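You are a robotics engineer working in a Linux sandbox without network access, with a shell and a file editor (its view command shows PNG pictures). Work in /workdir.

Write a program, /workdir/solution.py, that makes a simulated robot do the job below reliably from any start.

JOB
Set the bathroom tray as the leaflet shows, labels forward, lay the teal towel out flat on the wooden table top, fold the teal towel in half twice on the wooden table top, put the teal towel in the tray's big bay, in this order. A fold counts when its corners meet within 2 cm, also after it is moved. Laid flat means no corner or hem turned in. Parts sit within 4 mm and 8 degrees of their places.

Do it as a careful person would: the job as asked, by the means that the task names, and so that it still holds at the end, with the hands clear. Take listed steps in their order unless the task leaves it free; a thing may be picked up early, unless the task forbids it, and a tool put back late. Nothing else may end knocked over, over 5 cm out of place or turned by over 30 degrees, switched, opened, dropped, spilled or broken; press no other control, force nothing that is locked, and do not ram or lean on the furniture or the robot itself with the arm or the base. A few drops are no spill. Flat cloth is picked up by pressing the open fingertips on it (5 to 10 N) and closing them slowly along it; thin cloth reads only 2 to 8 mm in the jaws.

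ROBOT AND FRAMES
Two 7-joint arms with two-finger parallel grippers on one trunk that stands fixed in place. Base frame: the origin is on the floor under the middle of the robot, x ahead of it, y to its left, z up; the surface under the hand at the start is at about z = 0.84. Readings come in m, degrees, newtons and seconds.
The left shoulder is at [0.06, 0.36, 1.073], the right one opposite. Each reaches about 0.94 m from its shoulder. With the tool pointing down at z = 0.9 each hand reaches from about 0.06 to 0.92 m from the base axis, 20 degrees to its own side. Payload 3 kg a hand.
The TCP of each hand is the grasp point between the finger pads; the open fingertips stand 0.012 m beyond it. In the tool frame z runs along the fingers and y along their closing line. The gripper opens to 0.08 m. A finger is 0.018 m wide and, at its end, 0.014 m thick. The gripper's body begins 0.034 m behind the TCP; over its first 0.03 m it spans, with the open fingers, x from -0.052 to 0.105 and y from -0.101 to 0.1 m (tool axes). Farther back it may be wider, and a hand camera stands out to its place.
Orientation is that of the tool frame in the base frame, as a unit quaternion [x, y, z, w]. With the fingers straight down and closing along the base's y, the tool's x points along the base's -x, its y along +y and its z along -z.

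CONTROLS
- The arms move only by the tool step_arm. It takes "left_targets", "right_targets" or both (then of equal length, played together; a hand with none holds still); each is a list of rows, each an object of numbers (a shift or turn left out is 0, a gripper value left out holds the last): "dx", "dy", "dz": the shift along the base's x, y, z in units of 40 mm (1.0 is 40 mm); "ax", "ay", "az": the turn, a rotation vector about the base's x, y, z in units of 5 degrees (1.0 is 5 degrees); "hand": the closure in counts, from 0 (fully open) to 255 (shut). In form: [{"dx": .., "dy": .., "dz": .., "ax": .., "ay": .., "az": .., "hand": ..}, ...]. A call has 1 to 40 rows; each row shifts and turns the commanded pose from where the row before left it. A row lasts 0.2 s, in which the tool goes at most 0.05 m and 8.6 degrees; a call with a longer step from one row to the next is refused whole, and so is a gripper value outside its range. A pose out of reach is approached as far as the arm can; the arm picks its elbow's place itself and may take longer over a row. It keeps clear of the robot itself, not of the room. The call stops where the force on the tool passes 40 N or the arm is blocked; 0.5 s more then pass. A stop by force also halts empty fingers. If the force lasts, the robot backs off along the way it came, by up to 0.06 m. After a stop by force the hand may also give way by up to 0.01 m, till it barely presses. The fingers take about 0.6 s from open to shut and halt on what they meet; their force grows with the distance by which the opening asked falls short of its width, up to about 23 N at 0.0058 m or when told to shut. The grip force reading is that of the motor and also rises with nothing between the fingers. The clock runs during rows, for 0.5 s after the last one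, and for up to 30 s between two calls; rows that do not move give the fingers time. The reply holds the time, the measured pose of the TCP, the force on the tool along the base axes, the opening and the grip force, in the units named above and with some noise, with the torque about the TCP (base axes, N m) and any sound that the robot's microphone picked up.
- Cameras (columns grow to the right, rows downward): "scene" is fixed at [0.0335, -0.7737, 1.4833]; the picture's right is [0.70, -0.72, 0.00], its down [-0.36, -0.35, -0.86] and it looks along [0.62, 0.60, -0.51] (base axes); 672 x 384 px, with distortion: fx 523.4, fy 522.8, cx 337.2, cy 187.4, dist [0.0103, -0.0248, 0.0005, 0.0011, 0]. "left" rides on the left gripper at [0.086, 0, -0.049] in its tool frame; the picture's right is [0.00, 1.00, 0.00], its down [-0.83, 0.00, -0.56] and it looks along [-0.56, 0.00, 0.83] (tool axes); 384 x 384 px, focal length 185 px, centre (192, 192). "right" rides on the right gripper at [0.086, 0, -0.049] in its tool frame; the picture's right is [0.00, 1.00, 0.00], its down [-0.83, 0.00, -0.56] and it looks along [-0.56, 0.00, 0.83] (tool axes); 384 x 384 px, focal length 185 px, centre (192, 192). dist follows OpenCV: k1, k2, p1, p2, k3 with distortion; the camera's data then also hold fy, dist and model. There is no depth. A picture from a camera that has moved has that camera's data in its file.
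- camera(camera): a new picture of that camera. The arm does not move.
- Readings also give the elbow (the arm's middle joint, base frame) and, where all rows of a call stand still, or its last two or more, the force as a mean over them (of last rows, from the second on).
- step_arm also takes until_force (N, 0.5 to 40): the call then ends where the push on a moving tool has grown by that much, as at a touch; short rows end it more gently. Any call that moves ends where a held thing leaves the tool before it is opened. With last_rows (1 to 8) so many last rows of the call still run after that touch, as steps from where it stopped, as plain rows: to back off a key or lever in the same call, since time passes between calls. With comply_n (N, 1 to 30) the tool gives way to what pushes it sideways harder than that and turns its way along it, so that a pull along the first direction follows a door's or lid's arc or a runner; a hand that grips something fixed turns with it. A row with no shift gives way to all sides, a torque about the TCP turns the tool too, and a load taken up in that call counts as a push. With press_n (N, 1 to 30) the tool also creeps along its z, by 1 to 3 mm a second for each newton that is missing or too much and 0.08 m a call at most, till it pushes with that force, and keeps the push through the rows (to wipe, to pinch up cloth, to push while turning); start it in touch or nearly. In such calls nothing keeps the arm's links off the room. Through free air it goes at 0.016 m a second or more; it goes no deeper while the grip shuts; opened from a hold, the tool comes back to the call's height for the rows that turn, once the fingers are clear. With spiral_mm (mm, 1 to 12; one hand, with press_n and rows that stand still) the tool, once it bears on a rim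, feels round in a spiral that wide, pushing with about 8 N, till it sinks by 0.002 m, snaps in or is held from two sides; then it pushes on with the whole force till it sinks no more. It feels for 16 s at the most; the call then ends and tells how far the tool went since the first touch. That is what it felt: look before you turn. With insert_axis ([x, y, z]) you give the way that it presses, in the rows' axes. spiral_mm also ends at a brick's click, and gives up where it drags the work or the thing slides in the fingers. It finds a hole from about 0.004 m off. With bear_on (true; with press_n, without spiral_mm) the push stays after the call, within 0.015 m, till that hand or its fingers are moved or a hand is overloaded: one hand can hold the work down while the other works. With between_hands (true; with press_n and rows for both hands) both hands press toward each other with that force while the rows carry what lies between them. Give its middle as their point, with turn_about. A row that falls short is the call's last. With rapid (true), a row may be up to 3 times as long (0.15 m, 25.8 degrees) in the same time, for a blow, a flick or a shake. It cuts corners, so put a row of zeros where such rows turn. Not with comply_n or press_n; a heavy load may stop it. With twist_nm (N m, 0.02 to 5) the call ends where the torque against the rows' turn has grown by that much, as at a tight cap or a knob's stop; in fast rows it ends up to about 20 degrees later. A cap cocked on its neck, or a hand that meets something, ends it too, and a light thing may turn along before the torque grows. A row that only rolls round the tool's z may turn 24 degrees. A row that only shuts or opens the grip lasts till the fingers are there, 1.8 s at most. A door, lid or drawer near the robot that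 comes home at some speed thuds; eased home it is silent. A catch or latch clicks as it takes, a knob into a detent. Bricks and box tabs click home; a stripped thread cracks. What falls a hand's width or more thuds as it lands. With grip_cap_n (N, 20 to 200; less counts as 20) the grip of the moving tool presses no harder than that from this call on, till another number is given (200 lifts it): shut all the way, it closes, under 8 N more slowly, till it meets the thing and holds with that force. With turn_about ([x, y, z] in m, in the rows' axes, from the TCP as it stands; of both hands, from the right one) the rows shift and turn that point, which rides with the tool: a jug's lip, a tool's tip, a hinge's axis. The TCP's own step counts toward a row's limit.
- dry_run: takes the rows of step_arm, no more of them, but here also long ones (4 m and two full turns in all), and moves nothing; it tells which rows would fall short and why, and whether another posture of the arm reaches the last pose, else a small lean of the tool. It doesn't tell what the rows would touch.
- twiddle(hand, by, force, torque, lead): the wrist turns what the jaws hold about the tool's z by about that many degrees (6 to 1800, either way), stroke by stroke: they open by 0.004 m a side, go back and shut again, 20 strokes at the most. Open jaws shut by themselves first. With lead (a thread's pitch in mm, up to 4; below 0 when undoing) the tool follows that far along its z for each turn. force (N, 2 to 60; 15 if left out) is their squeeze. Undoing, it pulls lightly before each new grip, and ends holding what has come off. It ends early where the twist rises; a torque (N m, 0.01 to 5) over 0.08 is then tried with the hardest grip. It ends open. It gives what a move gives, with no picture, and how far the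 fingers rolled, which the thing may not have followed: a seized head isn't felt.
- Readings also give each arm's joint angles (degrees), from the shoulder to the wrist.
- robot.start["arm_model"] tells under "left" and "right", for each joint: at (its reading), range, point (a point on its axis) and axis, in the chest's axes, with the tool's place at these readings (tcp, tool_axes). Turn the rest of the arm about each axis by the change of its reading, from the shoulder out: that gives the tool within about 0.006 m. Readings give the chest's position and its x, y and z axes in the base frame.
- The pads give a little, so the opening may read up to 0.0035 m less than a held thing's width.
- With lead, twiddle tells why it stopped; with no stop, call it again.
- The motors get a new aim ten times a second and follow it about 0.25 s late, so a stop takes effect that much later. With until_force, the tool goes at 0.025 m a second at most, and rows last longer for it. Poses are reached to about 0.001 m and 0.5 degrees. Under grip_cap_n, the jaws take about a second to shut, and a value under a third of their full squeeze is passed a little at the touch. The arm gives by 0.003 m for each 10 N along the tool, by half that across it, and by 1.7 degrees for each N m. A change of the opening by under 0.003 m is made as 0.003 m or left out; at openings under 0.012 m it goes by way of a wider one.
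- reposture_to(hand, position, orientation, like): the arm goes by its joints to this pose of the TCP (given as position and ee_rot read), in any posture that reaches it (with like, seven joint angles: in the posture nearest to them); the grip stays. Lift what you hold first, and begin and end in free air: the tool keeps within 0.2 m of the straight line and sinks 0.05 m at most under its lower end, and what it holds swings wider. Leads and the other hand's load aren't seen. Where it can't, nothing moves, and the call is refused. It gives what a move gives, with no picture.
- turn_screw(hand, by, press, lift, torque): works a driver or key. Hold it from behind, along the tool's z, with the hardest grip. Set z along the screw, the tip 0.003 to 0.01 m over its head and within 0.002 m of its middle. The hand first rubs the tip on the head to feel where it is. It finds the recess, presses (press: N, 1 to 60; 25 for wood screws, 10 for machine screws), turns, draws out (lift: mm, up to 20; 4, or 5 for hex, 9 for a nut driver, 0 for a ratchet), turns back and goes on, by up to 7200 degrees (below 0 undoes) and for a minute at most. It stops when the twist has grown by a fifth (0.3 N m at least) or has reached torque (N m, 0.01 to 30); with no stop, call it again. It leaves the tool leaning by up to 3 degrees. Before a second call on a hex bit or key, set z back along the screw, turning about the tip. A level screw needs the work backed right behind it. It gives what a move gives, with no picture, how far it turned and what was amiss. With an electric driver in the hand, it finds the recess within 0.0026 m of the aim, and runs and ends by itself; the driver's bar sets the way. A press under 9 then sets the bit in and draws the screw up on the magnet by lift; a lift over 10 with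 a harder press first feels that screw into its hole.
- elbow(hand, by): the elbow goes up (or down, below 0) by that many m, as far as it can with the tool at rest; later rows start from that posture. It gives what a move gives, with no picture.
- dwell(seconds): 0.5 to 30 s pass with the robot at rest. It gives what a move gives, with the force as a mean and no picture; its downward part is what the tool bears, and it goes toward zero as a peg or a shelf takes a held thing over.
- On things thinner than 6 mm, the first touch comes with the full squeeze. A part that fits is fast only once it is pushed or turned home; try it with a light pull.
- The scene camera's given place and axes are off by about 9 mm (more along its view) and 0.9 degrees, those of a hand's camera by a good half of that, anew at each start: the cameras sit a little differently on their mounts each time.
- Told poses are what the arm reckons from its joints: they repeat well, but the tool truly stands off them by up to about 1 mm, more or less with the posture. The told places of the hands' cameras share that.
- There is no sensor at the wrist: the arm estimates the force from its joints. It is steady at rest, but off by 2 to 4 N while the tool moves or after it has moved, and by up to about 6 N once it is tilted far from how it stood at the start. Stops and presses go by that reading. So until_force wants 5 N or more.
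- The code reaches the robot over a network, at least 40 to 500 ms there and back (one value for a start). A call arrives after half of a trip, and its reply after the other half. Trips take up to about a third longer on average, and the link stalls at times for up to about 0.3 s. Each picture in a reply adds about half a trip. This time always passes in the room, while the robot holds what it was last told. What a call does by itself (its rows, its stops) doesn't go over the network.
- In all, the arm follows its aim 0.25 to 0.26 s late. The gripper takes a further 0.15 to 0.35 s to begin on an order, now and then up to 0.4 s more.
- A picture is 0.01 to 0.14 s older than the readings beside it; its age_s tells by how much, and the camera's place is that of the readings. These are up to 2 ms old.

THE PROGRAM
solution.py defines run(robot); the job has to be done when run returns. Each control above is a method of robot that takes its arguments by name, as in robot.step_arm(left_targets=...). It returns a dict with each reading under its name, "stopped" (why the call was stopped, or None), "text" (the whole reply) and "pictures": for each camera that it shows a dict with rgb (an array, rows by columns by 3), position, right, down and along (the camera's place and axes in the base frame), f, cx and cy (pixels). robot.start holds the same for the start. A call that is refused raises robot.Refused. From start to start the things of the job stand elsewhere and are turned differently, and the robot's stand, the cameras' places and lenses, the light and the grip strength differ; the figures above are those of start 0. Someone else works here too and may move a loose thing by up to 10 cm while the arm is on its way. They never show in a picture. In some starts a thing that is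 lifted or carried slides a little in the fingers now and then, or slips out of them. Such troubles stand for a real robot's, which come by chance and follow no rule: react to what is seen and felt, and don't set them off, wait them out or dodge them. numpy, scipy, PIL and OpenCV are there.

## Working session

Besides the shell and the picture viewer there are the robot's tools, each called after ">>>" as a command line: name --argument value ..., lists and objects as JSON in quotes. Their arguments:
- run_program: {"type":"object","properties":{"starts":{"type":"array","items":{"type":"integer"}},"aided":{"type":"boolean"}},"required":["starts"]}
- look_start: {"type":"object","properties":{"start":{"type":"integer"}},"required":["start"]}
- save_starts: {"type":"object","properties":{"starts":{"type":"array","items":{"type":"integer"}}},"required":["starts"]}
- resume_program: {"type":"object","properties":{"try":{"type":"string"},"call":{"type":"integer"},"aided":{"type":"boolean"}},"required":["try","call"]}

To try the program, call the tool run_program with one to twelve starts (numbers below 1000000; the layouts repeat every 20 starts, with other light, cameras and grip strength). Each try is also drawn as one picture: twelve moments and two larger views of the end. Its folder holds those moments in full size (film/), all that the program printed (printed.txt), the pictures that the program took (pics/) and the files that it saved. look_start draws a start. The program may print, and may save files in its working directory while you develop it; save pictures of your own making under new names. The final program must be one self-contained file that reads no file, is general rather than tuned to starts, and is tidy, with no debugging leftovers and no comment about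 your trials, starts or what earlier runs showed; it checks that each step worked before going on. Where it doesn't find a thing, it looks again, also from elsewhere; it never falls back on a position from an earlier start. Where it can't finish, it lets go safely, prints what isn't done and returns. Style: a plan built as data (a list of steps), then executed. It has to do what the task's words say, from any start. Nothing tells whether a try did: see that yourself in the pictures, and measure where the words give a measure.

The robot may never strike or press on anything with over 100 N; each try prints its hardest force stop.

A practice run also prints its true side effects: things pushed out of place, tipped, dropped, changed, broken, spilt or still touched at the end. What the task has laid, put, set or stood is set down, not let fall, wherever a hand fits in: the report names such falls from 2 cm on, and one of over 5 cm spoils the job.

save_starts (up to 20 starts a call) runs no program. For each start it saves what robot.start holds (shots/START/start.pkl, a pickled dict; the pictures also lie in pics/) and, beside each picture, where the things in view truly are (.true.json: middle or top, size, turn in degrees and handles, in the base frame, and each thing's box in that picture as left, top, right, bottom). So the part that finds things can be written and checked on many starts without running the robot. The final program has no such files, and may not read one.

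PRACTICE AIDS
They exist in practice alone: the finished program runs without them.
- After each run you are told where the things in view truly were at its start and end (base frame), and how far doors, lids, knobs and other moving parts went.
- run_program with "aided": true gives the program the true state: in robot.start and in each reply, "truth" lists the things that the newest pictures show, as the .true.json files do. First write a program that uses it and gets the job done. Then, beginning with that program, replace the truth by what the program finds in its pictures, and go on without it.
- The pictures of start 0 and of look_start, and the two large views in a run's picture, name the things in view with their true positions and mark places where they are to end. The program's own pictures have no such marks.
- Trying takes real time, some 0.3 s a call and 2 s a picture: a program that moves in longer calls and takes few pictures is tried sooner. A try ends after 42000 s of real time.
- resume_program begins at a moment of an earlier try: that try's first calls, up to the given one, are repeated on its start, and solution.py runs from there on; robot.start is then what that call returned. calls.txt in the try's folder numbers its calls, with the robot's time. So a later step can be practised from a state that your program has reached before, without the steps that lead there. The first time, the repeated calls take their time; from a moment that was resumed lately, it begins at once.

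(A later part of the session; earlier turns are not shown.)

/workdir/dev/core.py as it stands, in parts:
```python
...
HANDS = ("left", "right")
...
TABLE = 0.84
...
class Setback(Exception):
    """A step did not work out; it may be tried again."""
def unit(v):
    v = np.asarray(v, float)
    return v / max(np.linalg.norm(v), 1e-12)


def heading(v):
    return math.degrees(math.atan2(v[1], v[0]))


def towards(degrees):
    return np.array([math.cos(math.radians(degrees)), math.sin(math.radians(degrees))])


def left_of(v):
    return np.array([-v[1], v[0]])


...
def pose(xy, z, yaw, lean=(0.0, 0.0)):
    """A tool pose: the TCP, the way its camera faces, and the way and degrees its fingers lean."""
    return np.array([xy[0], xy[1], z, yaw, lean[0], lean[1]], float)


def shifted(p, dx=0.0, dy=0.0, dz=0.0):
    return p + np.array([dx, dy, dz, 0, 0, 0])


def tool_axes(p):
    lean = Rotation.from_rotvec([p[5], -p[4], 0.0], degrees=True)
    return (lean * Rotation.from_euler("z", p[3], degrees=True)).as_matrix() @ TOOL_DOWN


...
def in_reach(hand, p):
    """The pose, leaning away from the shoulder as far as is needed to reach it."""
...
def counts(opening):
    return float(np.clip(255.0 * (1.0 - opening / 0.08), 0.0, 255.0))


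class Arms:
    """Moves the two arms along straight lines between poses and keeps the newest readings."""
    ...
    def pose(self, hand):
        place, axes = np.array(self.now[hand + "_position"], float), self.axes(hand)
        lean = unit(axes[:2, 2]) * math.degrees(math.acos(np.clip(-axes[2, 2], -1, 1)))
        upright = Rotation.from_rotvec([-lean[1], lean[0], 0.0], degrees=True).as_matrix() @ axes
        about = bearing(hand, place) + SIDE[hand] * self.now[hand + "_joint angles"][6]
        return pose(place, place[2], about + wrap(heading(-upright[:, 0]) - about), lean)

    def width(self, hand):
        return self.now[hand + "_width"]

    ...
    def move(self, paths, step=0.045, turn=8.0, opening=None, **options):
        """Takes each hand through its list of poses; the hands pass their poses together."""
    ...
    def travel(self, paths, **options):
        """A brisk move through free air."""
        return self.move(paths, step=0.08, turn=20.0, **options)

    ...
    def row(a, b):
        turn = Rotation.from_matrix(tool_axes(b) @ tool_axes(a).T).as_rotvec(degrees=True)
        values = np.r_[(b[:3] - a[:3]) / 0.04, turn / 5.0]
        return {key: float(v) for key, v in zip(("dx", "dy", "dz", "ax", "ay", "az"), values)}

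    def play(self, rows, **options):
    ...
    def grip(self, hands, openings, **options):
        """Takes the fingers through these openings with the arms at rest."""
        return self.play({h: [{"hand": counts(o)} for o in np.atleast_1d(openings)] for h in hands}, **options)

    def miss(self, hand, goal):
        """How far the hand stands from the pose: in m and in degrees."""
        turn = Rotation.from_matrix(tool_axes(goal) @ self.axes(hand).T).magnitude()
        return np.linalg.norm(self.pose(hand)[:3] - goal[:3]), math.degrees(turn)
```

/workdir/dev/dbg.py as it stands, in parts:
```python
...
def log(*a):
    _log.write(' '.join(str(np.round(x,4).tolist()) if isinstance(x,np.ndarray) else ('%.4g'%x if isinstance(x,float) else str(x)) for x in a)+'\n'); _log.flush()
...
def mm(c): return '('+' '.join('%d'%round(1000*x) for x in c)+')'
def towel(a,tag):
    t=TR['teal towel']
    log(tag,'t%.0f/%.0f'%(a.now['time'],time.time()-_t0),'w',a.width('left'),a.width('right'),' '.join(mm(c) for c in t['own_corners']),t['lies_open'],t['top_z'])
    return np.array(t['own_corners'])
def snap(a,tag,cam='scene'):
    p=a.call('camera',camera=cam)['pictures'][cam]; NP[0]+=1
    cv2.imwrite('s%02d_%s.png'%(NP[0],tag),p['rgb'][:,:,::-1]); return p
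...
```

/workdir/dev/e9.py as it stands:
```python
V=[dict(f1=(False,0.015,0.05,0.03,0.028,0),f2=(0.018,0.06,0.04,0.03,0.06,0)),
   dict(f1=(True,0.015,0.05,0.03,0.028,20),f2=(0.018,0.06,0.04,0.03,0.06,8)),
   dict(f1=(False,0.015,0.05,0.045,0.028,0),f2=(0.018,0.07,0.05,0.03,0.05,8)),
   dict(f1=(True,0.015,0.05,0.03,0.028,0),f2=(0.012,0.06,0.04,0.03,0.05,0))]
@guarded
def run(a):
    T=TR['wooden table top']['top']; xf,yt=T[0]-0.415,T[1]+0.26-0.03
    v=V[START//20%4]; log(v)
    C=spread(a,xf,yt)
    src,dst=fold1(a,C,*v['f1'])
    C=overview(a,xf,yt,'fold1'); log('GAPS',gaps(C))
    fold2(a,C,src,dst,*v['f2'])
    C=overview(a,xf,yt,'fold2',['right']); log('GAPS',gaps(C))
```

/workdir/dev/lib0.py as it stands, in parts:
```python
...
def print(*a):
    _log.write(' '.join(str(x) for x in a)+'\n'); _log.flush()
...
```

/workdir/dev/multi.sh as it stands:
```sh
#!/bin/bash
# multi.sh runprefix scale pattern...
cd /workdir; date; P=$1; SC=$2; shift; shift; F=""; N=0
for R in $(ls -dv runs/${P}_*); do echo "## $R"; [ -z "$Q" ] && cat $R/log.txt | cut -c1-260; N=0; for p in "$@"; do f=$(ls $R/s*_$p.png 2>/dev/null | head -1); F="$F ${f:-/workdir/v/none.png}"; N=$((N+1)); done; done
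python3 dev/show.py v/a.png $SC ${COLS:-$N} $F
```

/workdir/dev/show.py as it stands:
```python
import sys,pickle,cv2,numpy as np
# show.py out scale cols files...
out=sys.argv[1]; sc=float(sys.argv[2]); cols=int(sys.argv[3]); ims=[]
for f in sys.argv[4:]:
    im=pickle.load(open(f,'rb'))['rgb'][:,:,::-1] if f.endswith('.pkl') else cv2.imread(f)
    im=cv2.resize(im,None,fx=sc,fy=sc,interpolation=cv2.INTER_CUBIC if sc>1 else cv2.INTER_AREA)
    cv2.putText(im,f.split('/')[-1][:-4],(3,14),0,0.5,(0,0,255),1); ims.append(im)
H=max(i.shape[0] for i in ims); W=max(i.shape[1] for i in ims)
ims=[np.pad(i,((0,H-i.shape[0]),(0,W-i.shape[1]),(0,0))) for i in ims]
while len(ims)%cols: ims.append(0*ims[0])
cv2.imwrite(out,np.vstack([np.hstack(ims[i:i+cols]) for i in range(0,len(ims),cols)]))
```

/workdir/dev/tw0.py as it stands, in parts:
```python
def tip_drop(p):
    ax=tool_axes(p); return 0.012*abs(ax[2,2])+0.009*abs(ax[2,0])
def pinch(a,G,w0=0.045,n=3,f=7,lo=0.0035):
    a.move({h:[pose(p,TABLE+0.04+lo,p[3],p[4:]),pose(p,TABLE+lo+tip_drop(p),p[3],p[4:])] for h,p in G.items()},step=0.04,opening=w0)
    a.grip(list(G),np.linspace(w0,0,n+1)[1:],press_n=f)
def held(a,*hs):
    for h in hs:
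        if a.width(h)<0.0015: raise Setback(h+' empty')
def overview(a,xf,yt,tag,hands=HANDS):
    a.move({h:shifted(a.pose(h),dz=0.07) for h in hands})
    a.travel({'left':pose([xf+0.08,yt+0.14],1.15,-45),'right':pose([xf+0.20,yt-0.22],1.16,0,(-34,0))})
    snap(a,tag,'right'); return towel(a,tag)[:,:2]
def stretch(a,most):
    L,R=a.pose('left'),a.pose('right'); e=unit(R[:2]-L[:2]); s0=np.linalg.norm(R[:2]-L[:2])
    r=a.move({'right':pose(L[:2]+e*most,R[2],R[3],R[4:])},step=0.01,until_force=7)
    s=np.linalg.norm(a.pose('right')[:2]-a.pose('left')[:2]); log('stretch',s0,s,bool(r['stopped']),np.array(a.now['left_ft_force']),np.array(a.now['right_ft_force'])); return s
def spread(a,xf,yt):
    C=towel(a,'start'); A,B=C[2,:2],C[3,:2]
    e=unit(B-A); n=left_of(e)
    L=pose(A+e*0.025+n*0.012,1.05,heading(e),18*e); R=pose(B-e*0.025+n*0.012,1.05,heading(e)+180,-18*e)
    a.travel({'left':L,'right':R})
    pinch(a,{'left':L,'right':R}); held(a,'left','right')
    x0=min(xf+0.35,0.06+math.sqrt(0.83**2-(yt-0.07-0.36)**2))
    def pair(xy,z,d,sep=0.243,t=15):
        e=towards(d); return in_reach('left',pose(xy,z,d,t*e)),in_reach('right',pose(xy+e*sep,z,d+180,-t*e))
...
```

```bash
cd /workdir; dev/multi.sh 012 0.8 stage1 flat fold1 fold2
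```

```text
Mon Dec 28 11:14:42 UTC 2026
## runs/012_start0
{'f1': (False, 0.015, 0.05, 0.03, 0.028, 0), 'f2': (0.018, 0.06, 0.04, 0.03, 0.06, 0)}
start t0/0 w 0.08 0.08 (641 -198 843) (567 -272 843) (389 -252 843) (569 -449 843) 0.35 0.909
top t20/206 w 0.0043 0.0058 (741 -405 872) (729 -118 887) (721 -118 1257) (724 -406 1255) 0.09 1.271
stage1 t26/298 w 0.0043 0.0504 (724 -407 843) (709 -112 843) (335 -114 866) (356 -396 787) 0.93 0.868
look t29/332 w 0.0043 0.0504 (724 -407 843) (709 -112 843) (336 -114 865) (349 -398 788) 0.93 0.867
p2 t39/443 w 0.0043 0.007 (726 -386 843) (707 -124 843) (335 -114 866) (353 -397 790) 0.9 0.868
stretch 0.289 0.3676 False [-1.5, -6.0, -2.6] [0.0, 4.3, 0.6]
hang t47/542 w 0.0044 0.0064 (359 -508 901) (362 -513 1165) (387 -119 1182) (346 -104 899) 0.1 1.182
laid t51/582 w 0.0043 0.0064 (413 -510 843) (667 -504 857) (693 -117 872) (405 -93 843) 0.93 0.872
flat t57/619 w 0.0502 0.0502 (413 -510 843) (703 -499 843) (695 -96 848) (405 -93 843) 0.99 0.849
f1 pinch t69/719 w 0.006 0.007 (426 -508 843) (688 -505 843) (681 -89 847) (420 -96 843) 0.96 0.86
f1 end t73/775 w 0.0047 0.007 (672 -498 856) (692 -505 843) (686 -90 845) (665 -97 854) 0.47 0.883
f1 open t75/800 w 0.0502 0.0503 (696 -494 870) (692 -505 843) (685 -90 845) (683 -102 876) 0.49 0.876
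fold1 t78/821 w 0.0502 0.0503 (708 -493 862) (692 -505 843) (685 -90 845) (701 -98 858) 0.5 0.862
GAPS 0-1 (16 12) 3-2 (16 -8)
f2 pinch t89/941 w 0.0502 0.0082 (696 -497 882) (691 -524 843) (686 -111 845) (702 -119 858) 0.5 0.882
f2 end t94/1010 w 0.0502 0.0047 (698 -130 887) (724 -263 843) (686 -102 845) (704 -110 855) 0.28 0.891
f2 open t96/1038 w 0.0502 0.0593 (700 -98 853) (724 -264 843) (686 -102 843) (705 -110 846) 0.29 0.894
fold2 t100/1062 w 0.0502 0.0594 (700 -99 853) (724 -264 843) (686 -102 843) (705 -110 847) 0.29 0.888
GAPS 3-2 (19 -8) 0-3 (-5 11)
## runs/012_start35
{'f1': (True, 0.015, 0.05, 0.03, 0.028, 20), 'f2': (0.018, 0.06, 0.04, 0.03, 0.06, 8)}
start t0/0 w 0.0801 0.0801 (591 -248 843) (517 -322 843) (339 -302 843) (519 -499 843) 0.35 0.909
top t20/202 w 0.0055 0.0055 (729 -455 874) (679 -175 884) (678 -168 1256) (682 -455 1258) 0.11 1.272
stage1 t28/308 w 0.0055 0.0497 (674 -465 843) (663 -172 845) (291 -164 865) (308 -447 786) 0.92 0.867
look t31/343 w 0.0055 0.0497 (674 -465 843) (663 -172 845) (291 -164 865) (290 -449 790) 0.93 0.867
p2 t46/502 w 0.0055 0.0062 (676 -446 843) (661 -182 843) (291 -164 865) (292 -449 792) 0.9 0.867
   NOTE ['left hand out of reach, approached as far as the arm can: row 2 (row 2: the arm would meet the other arm; short by 0.013 m and 0.0 degrees)']
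stretch 0.3144 0.3667 False [5.7, 1.0, 1.5] [-6.4, -1.1, -0.4]
hang t51/559 w 0.006 0.0062 (697 -423 843) (700 -179 914) (308 -164 894) (297 -430 816) 0.83 0.931
   NOTE ['left hand out of reach, approached as far as the arm can: row 5 (row 5: the arm would meet the other arm; short by 0.01 m and 4.0 degrees)']
laid t53/585 w 0.0055 0.006 (693 -412 843) (596 -295 983) (324 -159 958) (282 -411 823) 0.65 0.999
   NOTE ['left hand out of reach, approached as far as the arm can: row 1 (row 1: the arm would meet the other arm; short by 0.004 m and 0.0 degrees)']
   NOTE ['left hand out of reach, approached as far as the arm can: row 1 (row 1: the arm would meet the other arm; short by 0.068 m and 17.0 degrees)']
flat t58/622 w 0.0499 0.0502 (693 -412 843) (592 -294 854) (255 -182 807) (298 -416 809) 0.67 0.874
   NOTE ['left hand out of reach, approached as far as the arm can: row 2 (row 2: the arm would meet the other arm; short by 0.034 m and 1.0 degrees)']
   NOTE ['left hand out of reach, approached as far as the arm can: row 5 (row 5: the arm would meet the other arm; short by 0.007 m and 0.0 degrees)']
f1 pinch t65/648 w 0 0 (693 -412 843) (592 -294 854) (255 -182 807) (298 -416 809) 0.67 0.874
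SETBACK left empty
## runs/012_start48
{'f1': (False, 0.015, 0.05, 0.045, 0.028, 0), 'f2': (0.018, 0.07, 0.05, 0.03, 0.05, 8)}
start t0/0 w 0.08 0.08 (541 -248 843) (467 -322 843) (289 -302 843) (469 -499 843) 0.35 0.909
top t17/176 w 0.0059 0.004 (660 -463 872) (612 -178 879) (627 -165 1258) (631 -457 1256) 0.09 1.27
stage1 t23/253 w 0.0059 0.0496 (623 -472 843) (625 -176 845) (286 -164 964) (365 -373 851) 0.83 0.965
look t26/289 w 0.0059 0.0496 (623 -472 843) (625 -176 845) (286 -164 964) (365 -373 851) 0.83 0.965
p2 t36/394 w 0.0059 0.005 (628 -449 843) (622 -189 843) (286 -164 964) (366 -367 849) 0.82 0.965
   NOTE ['left hand out of reach, approached as far as the arm can: row 3 (row 3: the arm would meet the other arm; short by 0.008 m and 0.0 degrees)']
stretch 0.2619 0.3669 False [4.5, 1.3, -1.5] [-4.0, -1.2, 0.9]
hang t42/475 w 0.0068 0.005 (662 -402 843) (707 -189 952) (314 -163 1016) (417 -279 853) 0.58 1.018
laid t49/548 w 0.0059 0.0047 (345 -568 843) (574 -552 856) (588 -168 871) (308 -155 843) 0.85 0.871
flat t54/586 w 0.0502 0.0502 (345 -568 843) (611 -549 843) (603 -144 848) (308 -155 843) 0.93 0.861
f1 pinch t65/696 w 0.0065 0.0047 (358 -567 843) (611 -549 843) (585 -134 846) (323 -158 843) 0.94 0.86
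f1 end t69/747 w 0.0065 0.0047 (579 -549 870) (621 -548 843) (584 -133 848) (574 -148 869) 0.48 0.886
f1 open t72/780 w 0.0499 0.0499 (598 -545 877) (621 -548 843) (584 -133 845) (592 -153 875) 0.5 0.877
fold1 t75/807 w 0.0499 0.0499 (621 -546 861) (622 -548 843) (584 -133 845) (615 -146 851) 0.51 0.861
GAPS 0-1 (-1 2) 3-2 (31 -13)
f2 pinch t84/894 w 0.0499 0.0102 (618 -541 872) (614 -550 853) (585 -146 845) (616 -159 851) 0.49 0.872
f2 end t88/953 w 0.0499 0.0087 (600 -177 897) (593 -191 889) (585 -146 845) (616 -159 851) 0.25 0.918
f2 open t91/986 w 0.0499 0.0601 (598 -134 882) (598 -142 881) (585 -146 845) (616 -159 853) 0.26 0.89
fold2 t93/1010 w 0.0499 0.0601 (596 -122 843) (600 -134 860) (585 -146 843) (616 -159 854) 0.28 0.874
GAPS 0-1 (-4 12) 3-2 (31 -13) 0-3 (-20 37) 1-2 (15 12)
## runs/012_start76
{'f1': (True, 0.015, 0.05, 0.03, 0.028, 0), 'f2': (0.012, 0.06, 0.04, 0.03, 0.05, 0)}
start t0/0 w 0.0802 0.0802 (541 -348 843) (467 -422 843) (289 -402 843) (469 -599 843) 0.35 0.909
top t18/187 w 0.0042 0.0057 (581 -554 869) (558 -267 890) (575 -268 1254) (578 -557 1256) 0.1 1.27
stage1 t23/254 w 0.0042 0.0505 (557 -564 843) (562 -267 845) (287 -264 1033) (298 -450 858) 0.66 1.035
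look t25/288 w 0.0042 0.0505 (557 -564 843) (562 -267 845) (287 -263 1033) (298 -450 858) 0.66 1.035
   NOTE ['right hand out of reach, approached as far as the arm can: row 3 (row 3: the arm would meet the other arm; short by 0.033 m and 7.0 degrees)']
   NOTE ['right hand out of reach, approached as far as the arm can: row 1 (row 1: the arm would meet the other arm; short by 0.029 m and 2.0 degrees)']
p2 t32/354 w 0.0042 0 (557 -564 843) (562 -267 845) (287 -264 1033) (298 -450 858) 0.66 1.035
SETBACK right empty
```

View /workdir/v/a.png

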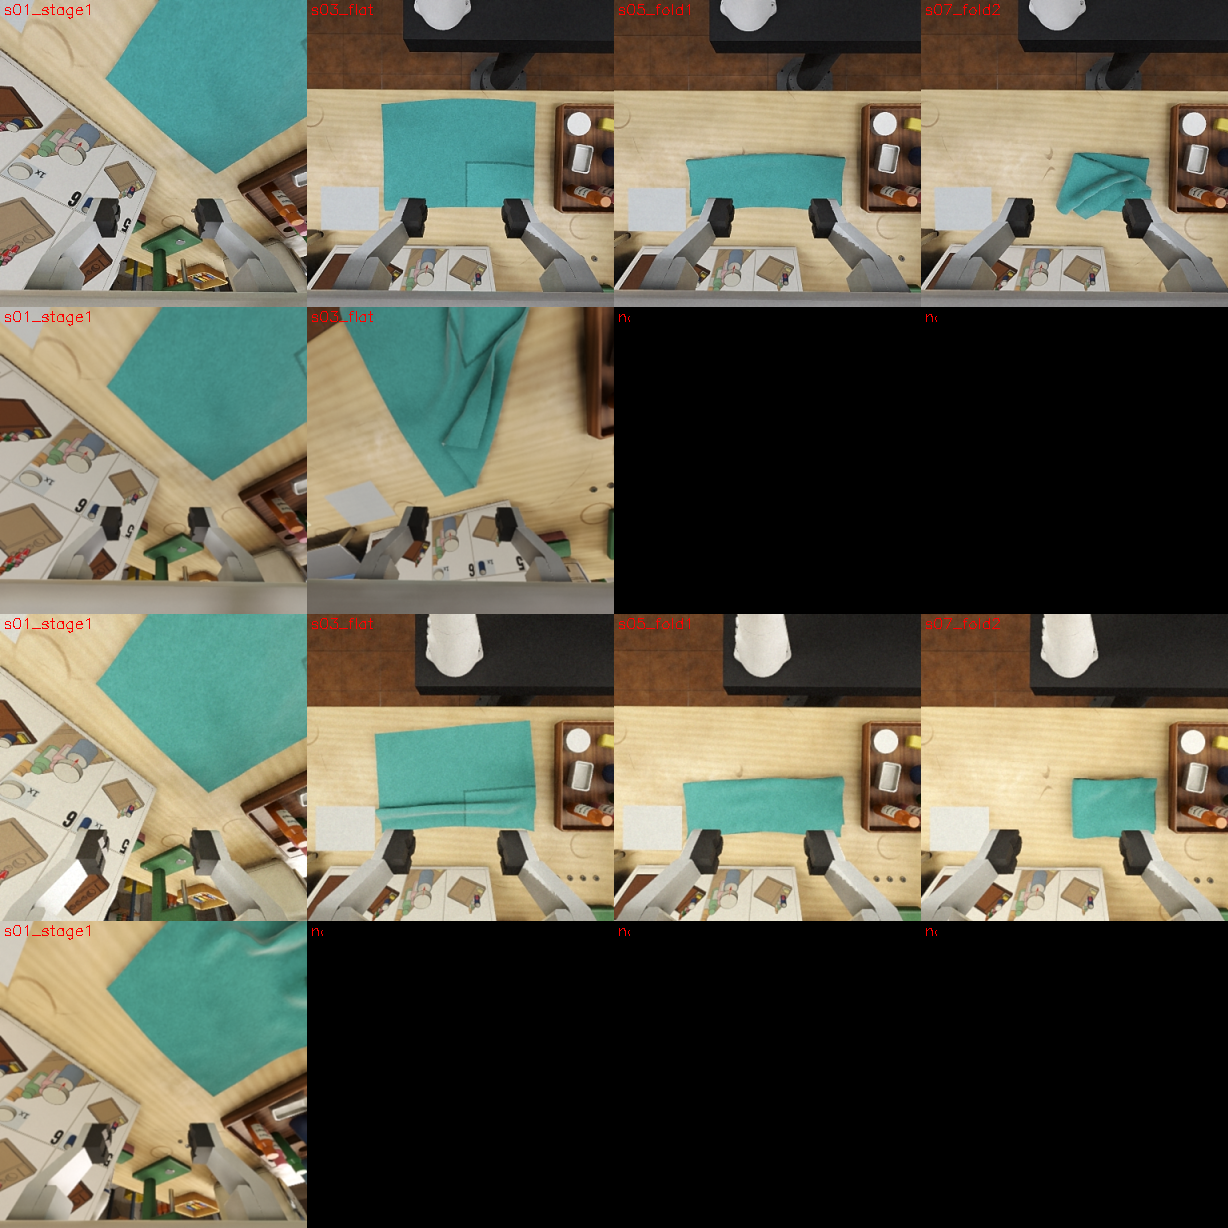

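```bash
cd /workdir
python3 - <<'E'
import json,pickle,numpy as np
for L in range(20):
    T={}
    for c in ['scene','right','left']:
        for t in json.load(open(f'shots/{L}/pics/000_{c}.true.json'))['things']: T[t['name']]=t
    s=pickle.load(open(f'shots/{L}/start.pkl','rb'))
    t=T['wooden table top']['top']; o=np.array([t[0]-0.795,t[1]+0.3])
    P=' '.join('%s(%d,%d,%d)'%(n.split()[-2][:4]+n.split()[-1][0],*(1000*(np.array(T[n]['centre'][:2])-o)),T[n]['yaw']) if n in T else '-' for n in ['body lotion refill','shower gel refill','shampoo refill','china soap dish','lemon soap','tooth mug','mug cover'])
    print(L,np.round(o,2),P)
E
```

```text
0 [0. 0.] lotir(640,62,-70) gelr(640,120,-125) shamr(640,5,-60) soapd(555,18,-10) lemos(467,95,-102) tootm(550,110,-90) mugc(465,10,-90)
1 [-0.1 -0.1] lotir(641,27,133) gelr(623,119,11) shamr(614,-59,31) soapd(555,18,-10) lemos(467,95,-102) tootm(556,124,69) mugc(465,10,-90)
2 [-0.1 -0.1] lotir(640,62,-70) gelr(640,120,-125) shamr(640,5,-60) soapd(555,18,-10) lemos(467,95,-102) tootm(566,123,-28) mugc(465,10,-90)
3 [-0.05 -0.1 ] lotir(640,62,-70) gelr(611,120,81) shamr(582,-62,2) soapd(555,18,-10) lemos(467,95,-102) tootm(550,110,-90) mugc(451,5,75)
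4 [-0.05 -0.1 ] lotir(640,62,-70) gelr(611,-60,-128) shamr(640,5,-60) soapd(555,18,-10) lemos(489,-89,-150) tootm(550,110,-90) mugc(462,76,-82)
5 [-0.05 -0.05] lotir(640,61,-70) gelr(555,-62,104) shamr(640,4,-60) soapd(555,17,-10) lemos(467,94,-102) tootm(591,130,-167) mugc(465,9,-90)
6 [-0.05 -0.05] lotir(568,-63,24) gelr(614,83,-147) shamr(640,4,-60) soapd(555,17,-10) lemos(468,-99,125) tootm(508,94,81) mugc(465,9,-90)
7 [ 0.   -0.15] lotir(516,-57,-154) gelr(645,99,66) shamr(629,16,-60) soapd(555,18,-10) lemos(467,95,-102) tootm(550,110,-90) mugc(465,10,-90)
8 [-0.1  -0.05] lotir(640,61,-70) gelr(614,117,22) shamr(640,4,-60) soapd(555,17,-10) lemos(467,94,-102) tootm(550,109,-90) mugc(465,9,-90)
9 [ 0.   -0.05] lotir(632,-59,-169) gelr(596,119,-143) shamr(640,44,19) soapd(555,17,-10) lemos(444,-90,-18) tootm(497,119,-76) mugc(465,9,-90)
10 [-0.05  0.05] lotir(633,-5,118) gelr(641,140,-13) shamr(540,-56,51) soapd(555,18,-10) lemos(459,-92,-155) tootm(565,125,-179) mugc(465,10,-90)
11 [-0.05 -0.1 ] lotir(629,128,-69) gelr(608,-60,135) shamr(640,5,-60) soapd(555,18,-10) lemos(464,52,-123) tootm(541,119,145) mugc(451,-80,-86)
12 [-0.05 -0.1 ] lotir(639,-63,144) gelr(630,133,156) shamr(640,5,-60) soapd(555,18,-10) lemos(467,95,-102) tootm(550,110,-90) mugc(465,10,-90)
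13 [-0.05 -0.05] lotir(640,61,-70) gelr(640,120,-125) shamr(606,-61,-138) soapd(520,13,173) lemos(449,50,-88) tootm(534,124,-172) mugc(442,-96,15)
14 [-0.1  0. ] lotir(640,62,-70) gelr(640,145,-111) shamr(550,-59,149) soapd(555,18,-10) lemos(456,13,164) tootm(550,110,-90) mugc(460,-82,-153)
15 [-0.05 -0.05] lotir(640,61,-70) gelr(618,143,-89) shamr(640,4,-60) soapd(555,17,-10) lemos(467,94,-102) tootm(550,109,-90) mugc(465,9,-90)
16 [-0.1  -0.15] lotir(640,62,-70) gelr(621,122,88) shamr(640,5,-60) soapd(555,18,-10) lemos(467,95,-102) tootm(550,110,-90) mugc(465,10,-90)
17 [0. 0.] lotir(640,62,-70) gelr(618,130,-24) shamr(566,-58,-102) soapd(555,18,-10) lemos(494,-94,-174) tootm(550,110,-90) mugc(466,25,-93)
18 [-0.05  0.05] lotir(640,62,-70) gelr(524,-60,7) shamr(596,-58,-112) soapd(555,18,-10) lemos(467,95,-102) tootm(570,89,5) mugc(465,10,-90)
19 [0. 0.] lotir(640,62,-70) gelr(526,-60,121) shamr(640,5,-60) soapd(555,18,-10) lemos(467,95,-102) tootm(556,118,92) mugc(465,10,-90)
```

```bash
cd /workdir; cat > dev/e10.py <<'E'
def dry(a,W,tag):
    P={'left':[a.pose('left')]+[w[0] for w in W],'right':[a.pose('right')]+[w[1] for w in W]}
    rows={h+'_targets':[Arms.row(p,q) for p,q in zip(P[h],P[h][1:])] for h in HANDS}
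    try:
        r=a.robot.dry_run(**rows); log(tag,r['text'][:420].replace('\n',' | '))
    except a.robot.Refused as e: log(tag,'REFUSED',e)
@guarded
def run(a):
    for xf,yt in ((0.38,-0.04),(0.28,-0.19),(0.38,-0.19),(0.28,-0.04),(0.33,0.01)):
        y0=yt-0.055; x0=min(xf+0.35,0.06+math.sqrt(0.83**2-(y0-0.36)**2))
        def pair(xy,z,d,sep=0.243,t=15):
            e=towards(d); return in_reach('left',pose(xy,z,d,t*e)),in_reach('right',pose(xy+e*sep,z,d+180,-t*e))
        def pair2(xy,z,d,sep,t=0):
            e=towards(d); return in_reach('left',pose(xy,z,d-90,t*e)),in_reach('right',pose(xy+e*sep,z,d,-t*e))
        st=np.array([x0,y0]); dmax=min(0.385,x0-0.29)
        D=[0,.05,.11,.19,.27,.34,.385]; Hh=[.43,.375,.35,.30,.22,.13,.03]
        for var in (0,1):
            W=[pair(np.array([0.5,y0]),1.2,-70),pair(st,1.27,-88),pair(st-[dmax,0],TABLE+np.interp(dmax,D,Hh),-88)]
            L=pose([x0-0.385,y0+0.02+0.04*var],0.865,-88,[15*var,-15])
            W+=[(L,pose([0.40,y0-0.28],1.05,60))]
            C1=np.array([x0-0.03,y0])
            W+=[(L,pose(C1,0.95,0)),(L,pose(C1,0.855,0)),(L,pose(C1-[0.03,0.03],0.98,-10)),(L,pose(L[:2]+0.28*towards(-45),1.05,-45))]
            s2=np.array([max(xf-0.02,0.30),yt-0.04])
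            W+=[pair2(s2,1.18,-70,0.29),pair2(s2,1.18,-90,0.29),pair2(s2,1.18,-90,0.36),pair2(np.array([xf+0.285,yt-0.04]),0.867,-90,0.36)]
            dry(a,W,'%.2f %.2f v%d:'%(xf,yt,var))
E
cat dev/core.py dev/dbg.py dev/e10.py > solution.py; python3 dev/mock.py 0 | tail -3
```

```text
mock ok, sim time 0
```

>>> run_program --starts '[0]'

```text
start 0: the program ran to its end; ended at 2 s after 10 calls; force stops 0; side effects: none; picture: runs/013_start0/film.png
truly, at the start (base frame, m): shampoo refill middle [0.64, 0.005, 0.894], turned -60.0 degrees; shower gel refill middle [0.64, 0.12, 0.894], turned -125.0 degrees; body lotion refill middle [0.64, 0.062, 0.894], turned -70.0 degrees; tooth mug middle [0.55, 0.11, 0.887], turned -90.0 degrees; china soap dish middle [0.555, 0.018, 0.856], turned -10.0 degrees; lemon soap middle [0.467, 0.095, 0.856], turned -102.0 degrees; mug cover middle [0.465, 0.01, 0.854], turned -90.0 degrees; teal towel middle [0.561, -0.287, 0.86], its own corners [[0.641, -0.198, 0.843], [0.567, -0.272, 0.843], [0.389, -0.252, 0.843], [0.569, -0.449, 0.843]], 35% lying open; wooden table top top [0.795, -0.3, 0.84], turned -90.0 degrees; tray's big bay top [0.555, 0.064, 0.846], turned -90.0 degrees; wooden bathroom tray middle [0.555, 0.11, 0.855], turned -90.0 degrees; stud press lever middle [0.906, 0.06, 1.162], turned to -0.0 degrees (shut 0.0, open 38.0); face towel middle [0.82, 0.38, 1.039], its own corners [[0.952, 0.314, 1.037], [0.951, 0.319, 1.042], [0.69, 0.32, 1.043], [0.691, 0.316, 1.037]], 52% lying open; laundry scale pan middle [0.82, 0.38, 1.035], slid to 0.0003 (shut 0.0, open 0.03); press stud middle [0.83, 0.075, 0.842], turned 90.0 degrees; yellow t-shirt middle [0.518, 0.407, 0.89], its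 own corners (two of the hem, then the upper outer ends) [[0.51, 0.487, 0.858], [0.521, 0.416, 0.857], [0.42, 0.358, 0.857], [0.594, 0.462, 0.857]], the middle of its top edge [0.494, 0.32, 0.864], 20% lying open
truly, at the end (base frame, m): shampoo refill middle [0.64, 0.005, 0.894], turned -60.0 degrees; shower gel refill middle [0.64, 0.12, 0.894], turned -125.0 degrees; body lotion refill middle [0.64, 0.062, 0.894], turned -70.0 degrees; tooth mug middle [0.55, 0.11, 0.887], turned -90.0 degrees; china soap dish middle [0.555, 0.018, 0.856], turned -10.0 degrees; lemon soap middle [0.467, 0.095, 0.856], turned -102.0 degrees; mug cover middle [0.465, 0.01, 0.854], turned -90.0 degrees; teal towel middle [0.561, -0.287, 0.86], its own corners [[0.641, -0.198, 0.843], [0.567, -0.272, 0.843], [0.389, -0.252, 0.843], [0.569, -0.449, 0.843]], 35% lying open; wooden table top top [0.795, -0.3, 0.84], turned -90.0 degrees; tray's big bay top [0.555, 0.064, 0.846], turned -90.0 degrees; wooden bathroom tray middle [0.555, 0.11, 0.855], turned -90.0 degrees; stud press lever middle [0.906, 0.06, 1.162], turned to -0.0 degrees (shut 0.0, open 38.0); face towel middle [0.82, 0.38, 1.039], its own corners [[0.952, 0.314, 1.037], [0.951, 0.319, 1.042], [0.69, 0.32, 1.043], [0.691, 0.316, 1.037]], 52% lying open; laundry scale pan middle [0.82, 0.38, 1.035], slid to 0.0003 (shut 0.0, open 0.03); press stud middle [0.83, 0.075, 0.842], turned 90.0 degrees; yellow t-shirt middle [0.518, 0.407, 0.89], its own corners (two of the hem, then the upper outer ends) [[0.51, 0.487, 0.858], [0.521, 0.416, 0.857], [0.42, 0.358, 0.857], [0.594, 0.462, 0.857]], the middle of its top edge [0.494, 0.32, 0.864], 20% lying open
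truly, parts that move: stud press lever turns from 0 (shut) to 38 (open) degrees: -0 at the start, -0 to -0 on the way, -0 at the end; laundry scale pan slides from 0 (shut) to 30 (open) mm: 0.3 at the start, 0.3 to 0.3 on the way, 0.3 at the end
```

```bash
cd /workdir; cat runs/013*/log.txt
```

```text
0.38 -0.04 v0: every row is in reach
0.38 -0.04 v1: every row is in reach
0.28 -0.19 v0: every row is in reach
0.28 -0.19 v1: every row is in reach
0.38 -0.19 v0: every row is in reach
0.38 -0.19 v1: every row is in reach
0.28 -0.04 v0: left hand would fall short: row 9, 10, 11 (row 9: the arm would meet the other arm; short by 0.235 m and 54.0 degrees; another posture of the arm reaches the last pose)
0.28 -0.04 v1: left hand would fall short: row 9 (row 9: the arm would meet the other arm; short by 0.205 m and 47.0 degrees; another posture of the arm reaches the last pose)
0.33 0.01 v0: right hand would fall short: row 3, 6 (row 3: joint 4 at its end (1 is at the shoulder); short by 0.02 m and 0.0 degrees; another posture of the arm reaches the last pose)
0.33 0.01 v1: right hand would fall short: row 3 (row 3: joint 4 at its end (1 is at the shoulder); short by 0.02 m and 0.0 degrees; another posture of the arm reaches the last pose)
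```

```bash
cd /workdir
python3 - <<'E'
s=open('dev/tw0.py').read()
i=s.index('def spread'); head=s[:i]
new='''def edge_grip(hand,hem,n,yaw,bite,gap,layers,lean=(0,0)):
    w0=bite+gap; tilt=math.degrees(math.asin((layers-1)*0.0055/(w0+0.014)))
    p=pose(hem+n*(bite-gap)/2,0.86,yaw,n*tilt+lean); p=in_reach(hand,p); ax=tool_axes(p)
    p[:2]-=ax[:2,2]*0.012
    p[2]=TABLE+0.003+tip_drop(p)+abs(ax[2,1])*(w0/2+0.01)
    return p,ax[:,1]*np.sign(ax[:2,1]@n),w0
def plough(a,G,f=7,k=1.0,n=8):
    w0=next(iter(G.values()))[2]
    a.travel({h:shifted(g[0],dz=0.06) for h,g in G.items()},opening=w0)
    a.move({h:g[0] for h,g in G.items()},step=0.03)
    rows={h:[{}]+[dict(zip(('dx','dy','dz'),map(float,k*g[1]*w0/2/n/0.04*(i<n-1))),hand=counts(w0*(1-(i+1)/n))) for i in range(n)]+[{},{}] for h,g in G.items()}
    a.play(rows,press_n=f)
    log('   plough',*[mm(a.pose(h)[:3]-g[0][:3]) for h,g in G.items()],*[a.width(h) for h in G])
def spread(a,xf,yt):
    C=towel(a,'start'); A,B=C[2,:2],C[3,:2]
    e=unit(B-A); n=left_of(e)
    L=pose(A+e*0.025+n*0.012,1.05,heading(e),18*e); R=pose(B-e*0.025+n*0.012,1.05,heading(e)+180,-18*e)
    a.travel({'left':L,'right':R})
    pinch(a,{'left':L,'right':R}); held(a,'left','right')
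    y0=yt-0.055; x0=min(xf+0.35,0.06+math.sqrt(0.83**2-(y0-0.36)**2))
    def pair(xy,z,d,sep=0.243,t=15):
        e=towards(d); return in_reach('left',pose(xy,z,d,t*e)),in_reach('right',pose(xy+e*sep,z,d+180,-t*e))
    def go(W,**k):
        a.move({'left':[w[0] for w in W],'right':[w[1] for w in W]},**k)
        if max(a.miss(h,p)[0] for h,p in zip(HANDS,W[-1]))>0.015: raise Setback('short')
    st=np.array([x0,y0])
    go([(shifted(L,*(n*0.03),-0.05),shifted(R,*(n*0.03),-0.05)),pair(st-[0.12,0],1.28,-75),pair(st-[0.03,0],1.28,-85)],step=0.04)
    go([pair(st,1.27,-88)],step=0.008)
    D=[0,.05,.11,.19,.27,.34,.385]; Hh=[.43,.375,.35,.30,.22,.13,.03]
    dmax=min(0.385,x0-0.315)
    go([pair(st-[d,0],TABLE+np.interp(d,D,Hh),-88) for d in [x for x in D[1:] if x<dmax-0.01]+[dmax]],step=0.03)
    a.grip(['right'],0.05)
    R=a.pose('right'); L=pose([x0-0.385,y0+0.02],0.865,-88,[0,-15])
    go([(L,shifted(R,0.02,-0.02,0.06))])
    a.travel({'right':pose([x0-0.04,yt-0.25],1.05,45)})
    snap(a,'stage1','right'); C=towel(a,'look')[:,:2]
    e=unit(C[2]-C[1]); n=left_of(e)
    R=pose(C[1]+e*0.025+n*0.015,0.95,heading(-e))
    a.travel({'right':R}); pinch(a,{'right':R},0.05); towel(a,'p2'); held(a,'left','right')
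    def pair2(xy,z,d,sep,t=0):
        e=towards(d); return in_reach('left',pose(xy,z,d-90,t*e)),in_reach('right',pose(xy+e*sep,z,d,-t*e))
    y=yt-0.045; st=np.array([max(xf-0.005,0.33),y])
    go([(L,pose(R[:2]-[0.03,0.03],0.98,-10)),(L,pose(L[:2]+0.28*towards(-45),1.05,-45)),pair2(np.array([0.36,y]),1.18,-70,0.29),pair2(st,1.18,-90,0.30)],step=0.045)
    sep=stretch(a,0.38)-0.008
    towel(a,'hang')
    go([pair2(st+[d,0],TABLE+z,-90,sep) for d,z in ((0.04,0.285),(0.09,0.26),(0.15,0.22),(0.21,0.16),(0.265,0.09),(0.295,0.027))],step=0.03); towel(a,'laid')
    a.grip(HANDS,0.05)
    return overview(a,xf,yt,'flat')
def order(C):
    m=C.mean(0); return [int(np.argmax((C-m)@v)) for v in ([-1,1],[-1,-1],[1,-1],[1,1])]
def fold1(a,C,bite,hrel,beyond,k):
    nl,nr,fr,fl=order(C); src,dst=(nl,nr),(fl,fr)
    e=unit(C[nr]-C[nl]); n=left_of(e); G={}
    for h,s,ee in (('left',nl,e),('right',nr,-e)):
        G[h]=edge_grip(h,C[s]+ee*0.022,n,heading(ee),bite,0.012,1)
    plough(a,G,k=k); towel(a,'f1 pinch'); held(a,*HANDS)
    sep=np.linalg.norm(a.pose('left')[:2]-a.pose('right')[:2]); e2=unit(C[fr]-C[fl]); mid=(C[fr]+C[fl])/2-left_of(e2)*beyond; P={}
    for h,sg in (('left',-1),('right',1)):
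        p=a.pose(h); p1=mid+sg*e2*sep/2
        P[h]=[in_reach(h,pose(p[:2]+(p1-p[:2])*t,TABLE+z,p[3])) for t,z in ((0.1,0.06),(0.45,0.135),(0.6,0.13),(0.9,0.06),(1,hrel))]
    a.move(P,step=0.03); towel(a,'f1 end')
    a.grip(HANDS,0.05)
    return src,dst
def fold2(a,C,src,dst,bite,hrel,beyond,bias,k,lean):
    s=(C[src[1]]+C[dst[1]])/2; d=(C[src[0]]+C[dst[0]])/2; n=unit(d-s); side=left_of(n)
    s=s+n*min(0,(C[src[1]]-s)@n,(C[dst[1]]-s)@n)
    plough(a,{'right':edge_grip('right',s+side*bias,n,heading(n)-90,bite,0.008,2.3)},k=k); towel(a,'f2 pinch'); held(a,'right')
    p=a.pose('right'); p1=d+side*bias-n*beyond
    a.move({'right':[pose(p[:2]+(p1-p[:2])*t,TABLE+z,p[3],p[4:]*(1-t)-n*lean*t) for t,z in ((0.08,0.06),(0.42,0.17),(0.6,0.165),(0.9,0.08),(1,hrel))]},step=0.03); towel(a,'f2 end'); snap(a,'f2','left')
    a.grip(['right'],0.06)
def gaps(C): return ' '.join('%d-%d %s'%(i,j,mm(C[i]-C[j])) for i,j in ((0,1),(3,2),(0,3),(1,2)) if np.linalg.norm(C[i]-C[j])<0.1)
'''
open('dev/tw0.py','w').write(head+new)
E
cat > dev/e9.py <<'E'
V=[dict(f1=(0.038,0.03,0.034,1.0),f2=(0.055,0.045,0.055,0.05,1.0,15)),
   dict(f1=(0.038,0.03,0.034,1.0),f2=(0.045,0.045,0.045,0.05,1.0,0)),
   dict(f1=(0.030,0.03,0.028,1.0),f2=(0.055,0.045,0.055,0.065,1.0,15)),
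   dict(f1=(0.038,0.025,0.034,0.8),f2=(0.055,0.04,0.055,0.035,0.8,0))]
@guarded
def run(a):
    T=TR['wooden table top']['top']; xf,yt=T[0]-0.415,T[1]+0.26-0.03
    v=V[START//20%4]; log(v)
    C=spread(a,xf,yt)
    src,dst=fold1(a,C,*v['f1'])
    C=overview(a,xf,yt,'fold1'); log('GAPS',gaps(C))
    fold2(a,C,src,dst,*v['f2'])
    C=overview(a,xf,yt,'fold2',['right']); log('GAPS',gaps(C))
E
cat dev/core.py dev/dbg.py dev/tw0.py dev/e9.py > solution.py; for s in 0 35 48 76; do python3 dev/mock.py $s | tail -3; done
```

```text
mock ok, sim time 58
mock ok, sim time 58
mock ok, sim time 57
mock ok, sim time 58
```

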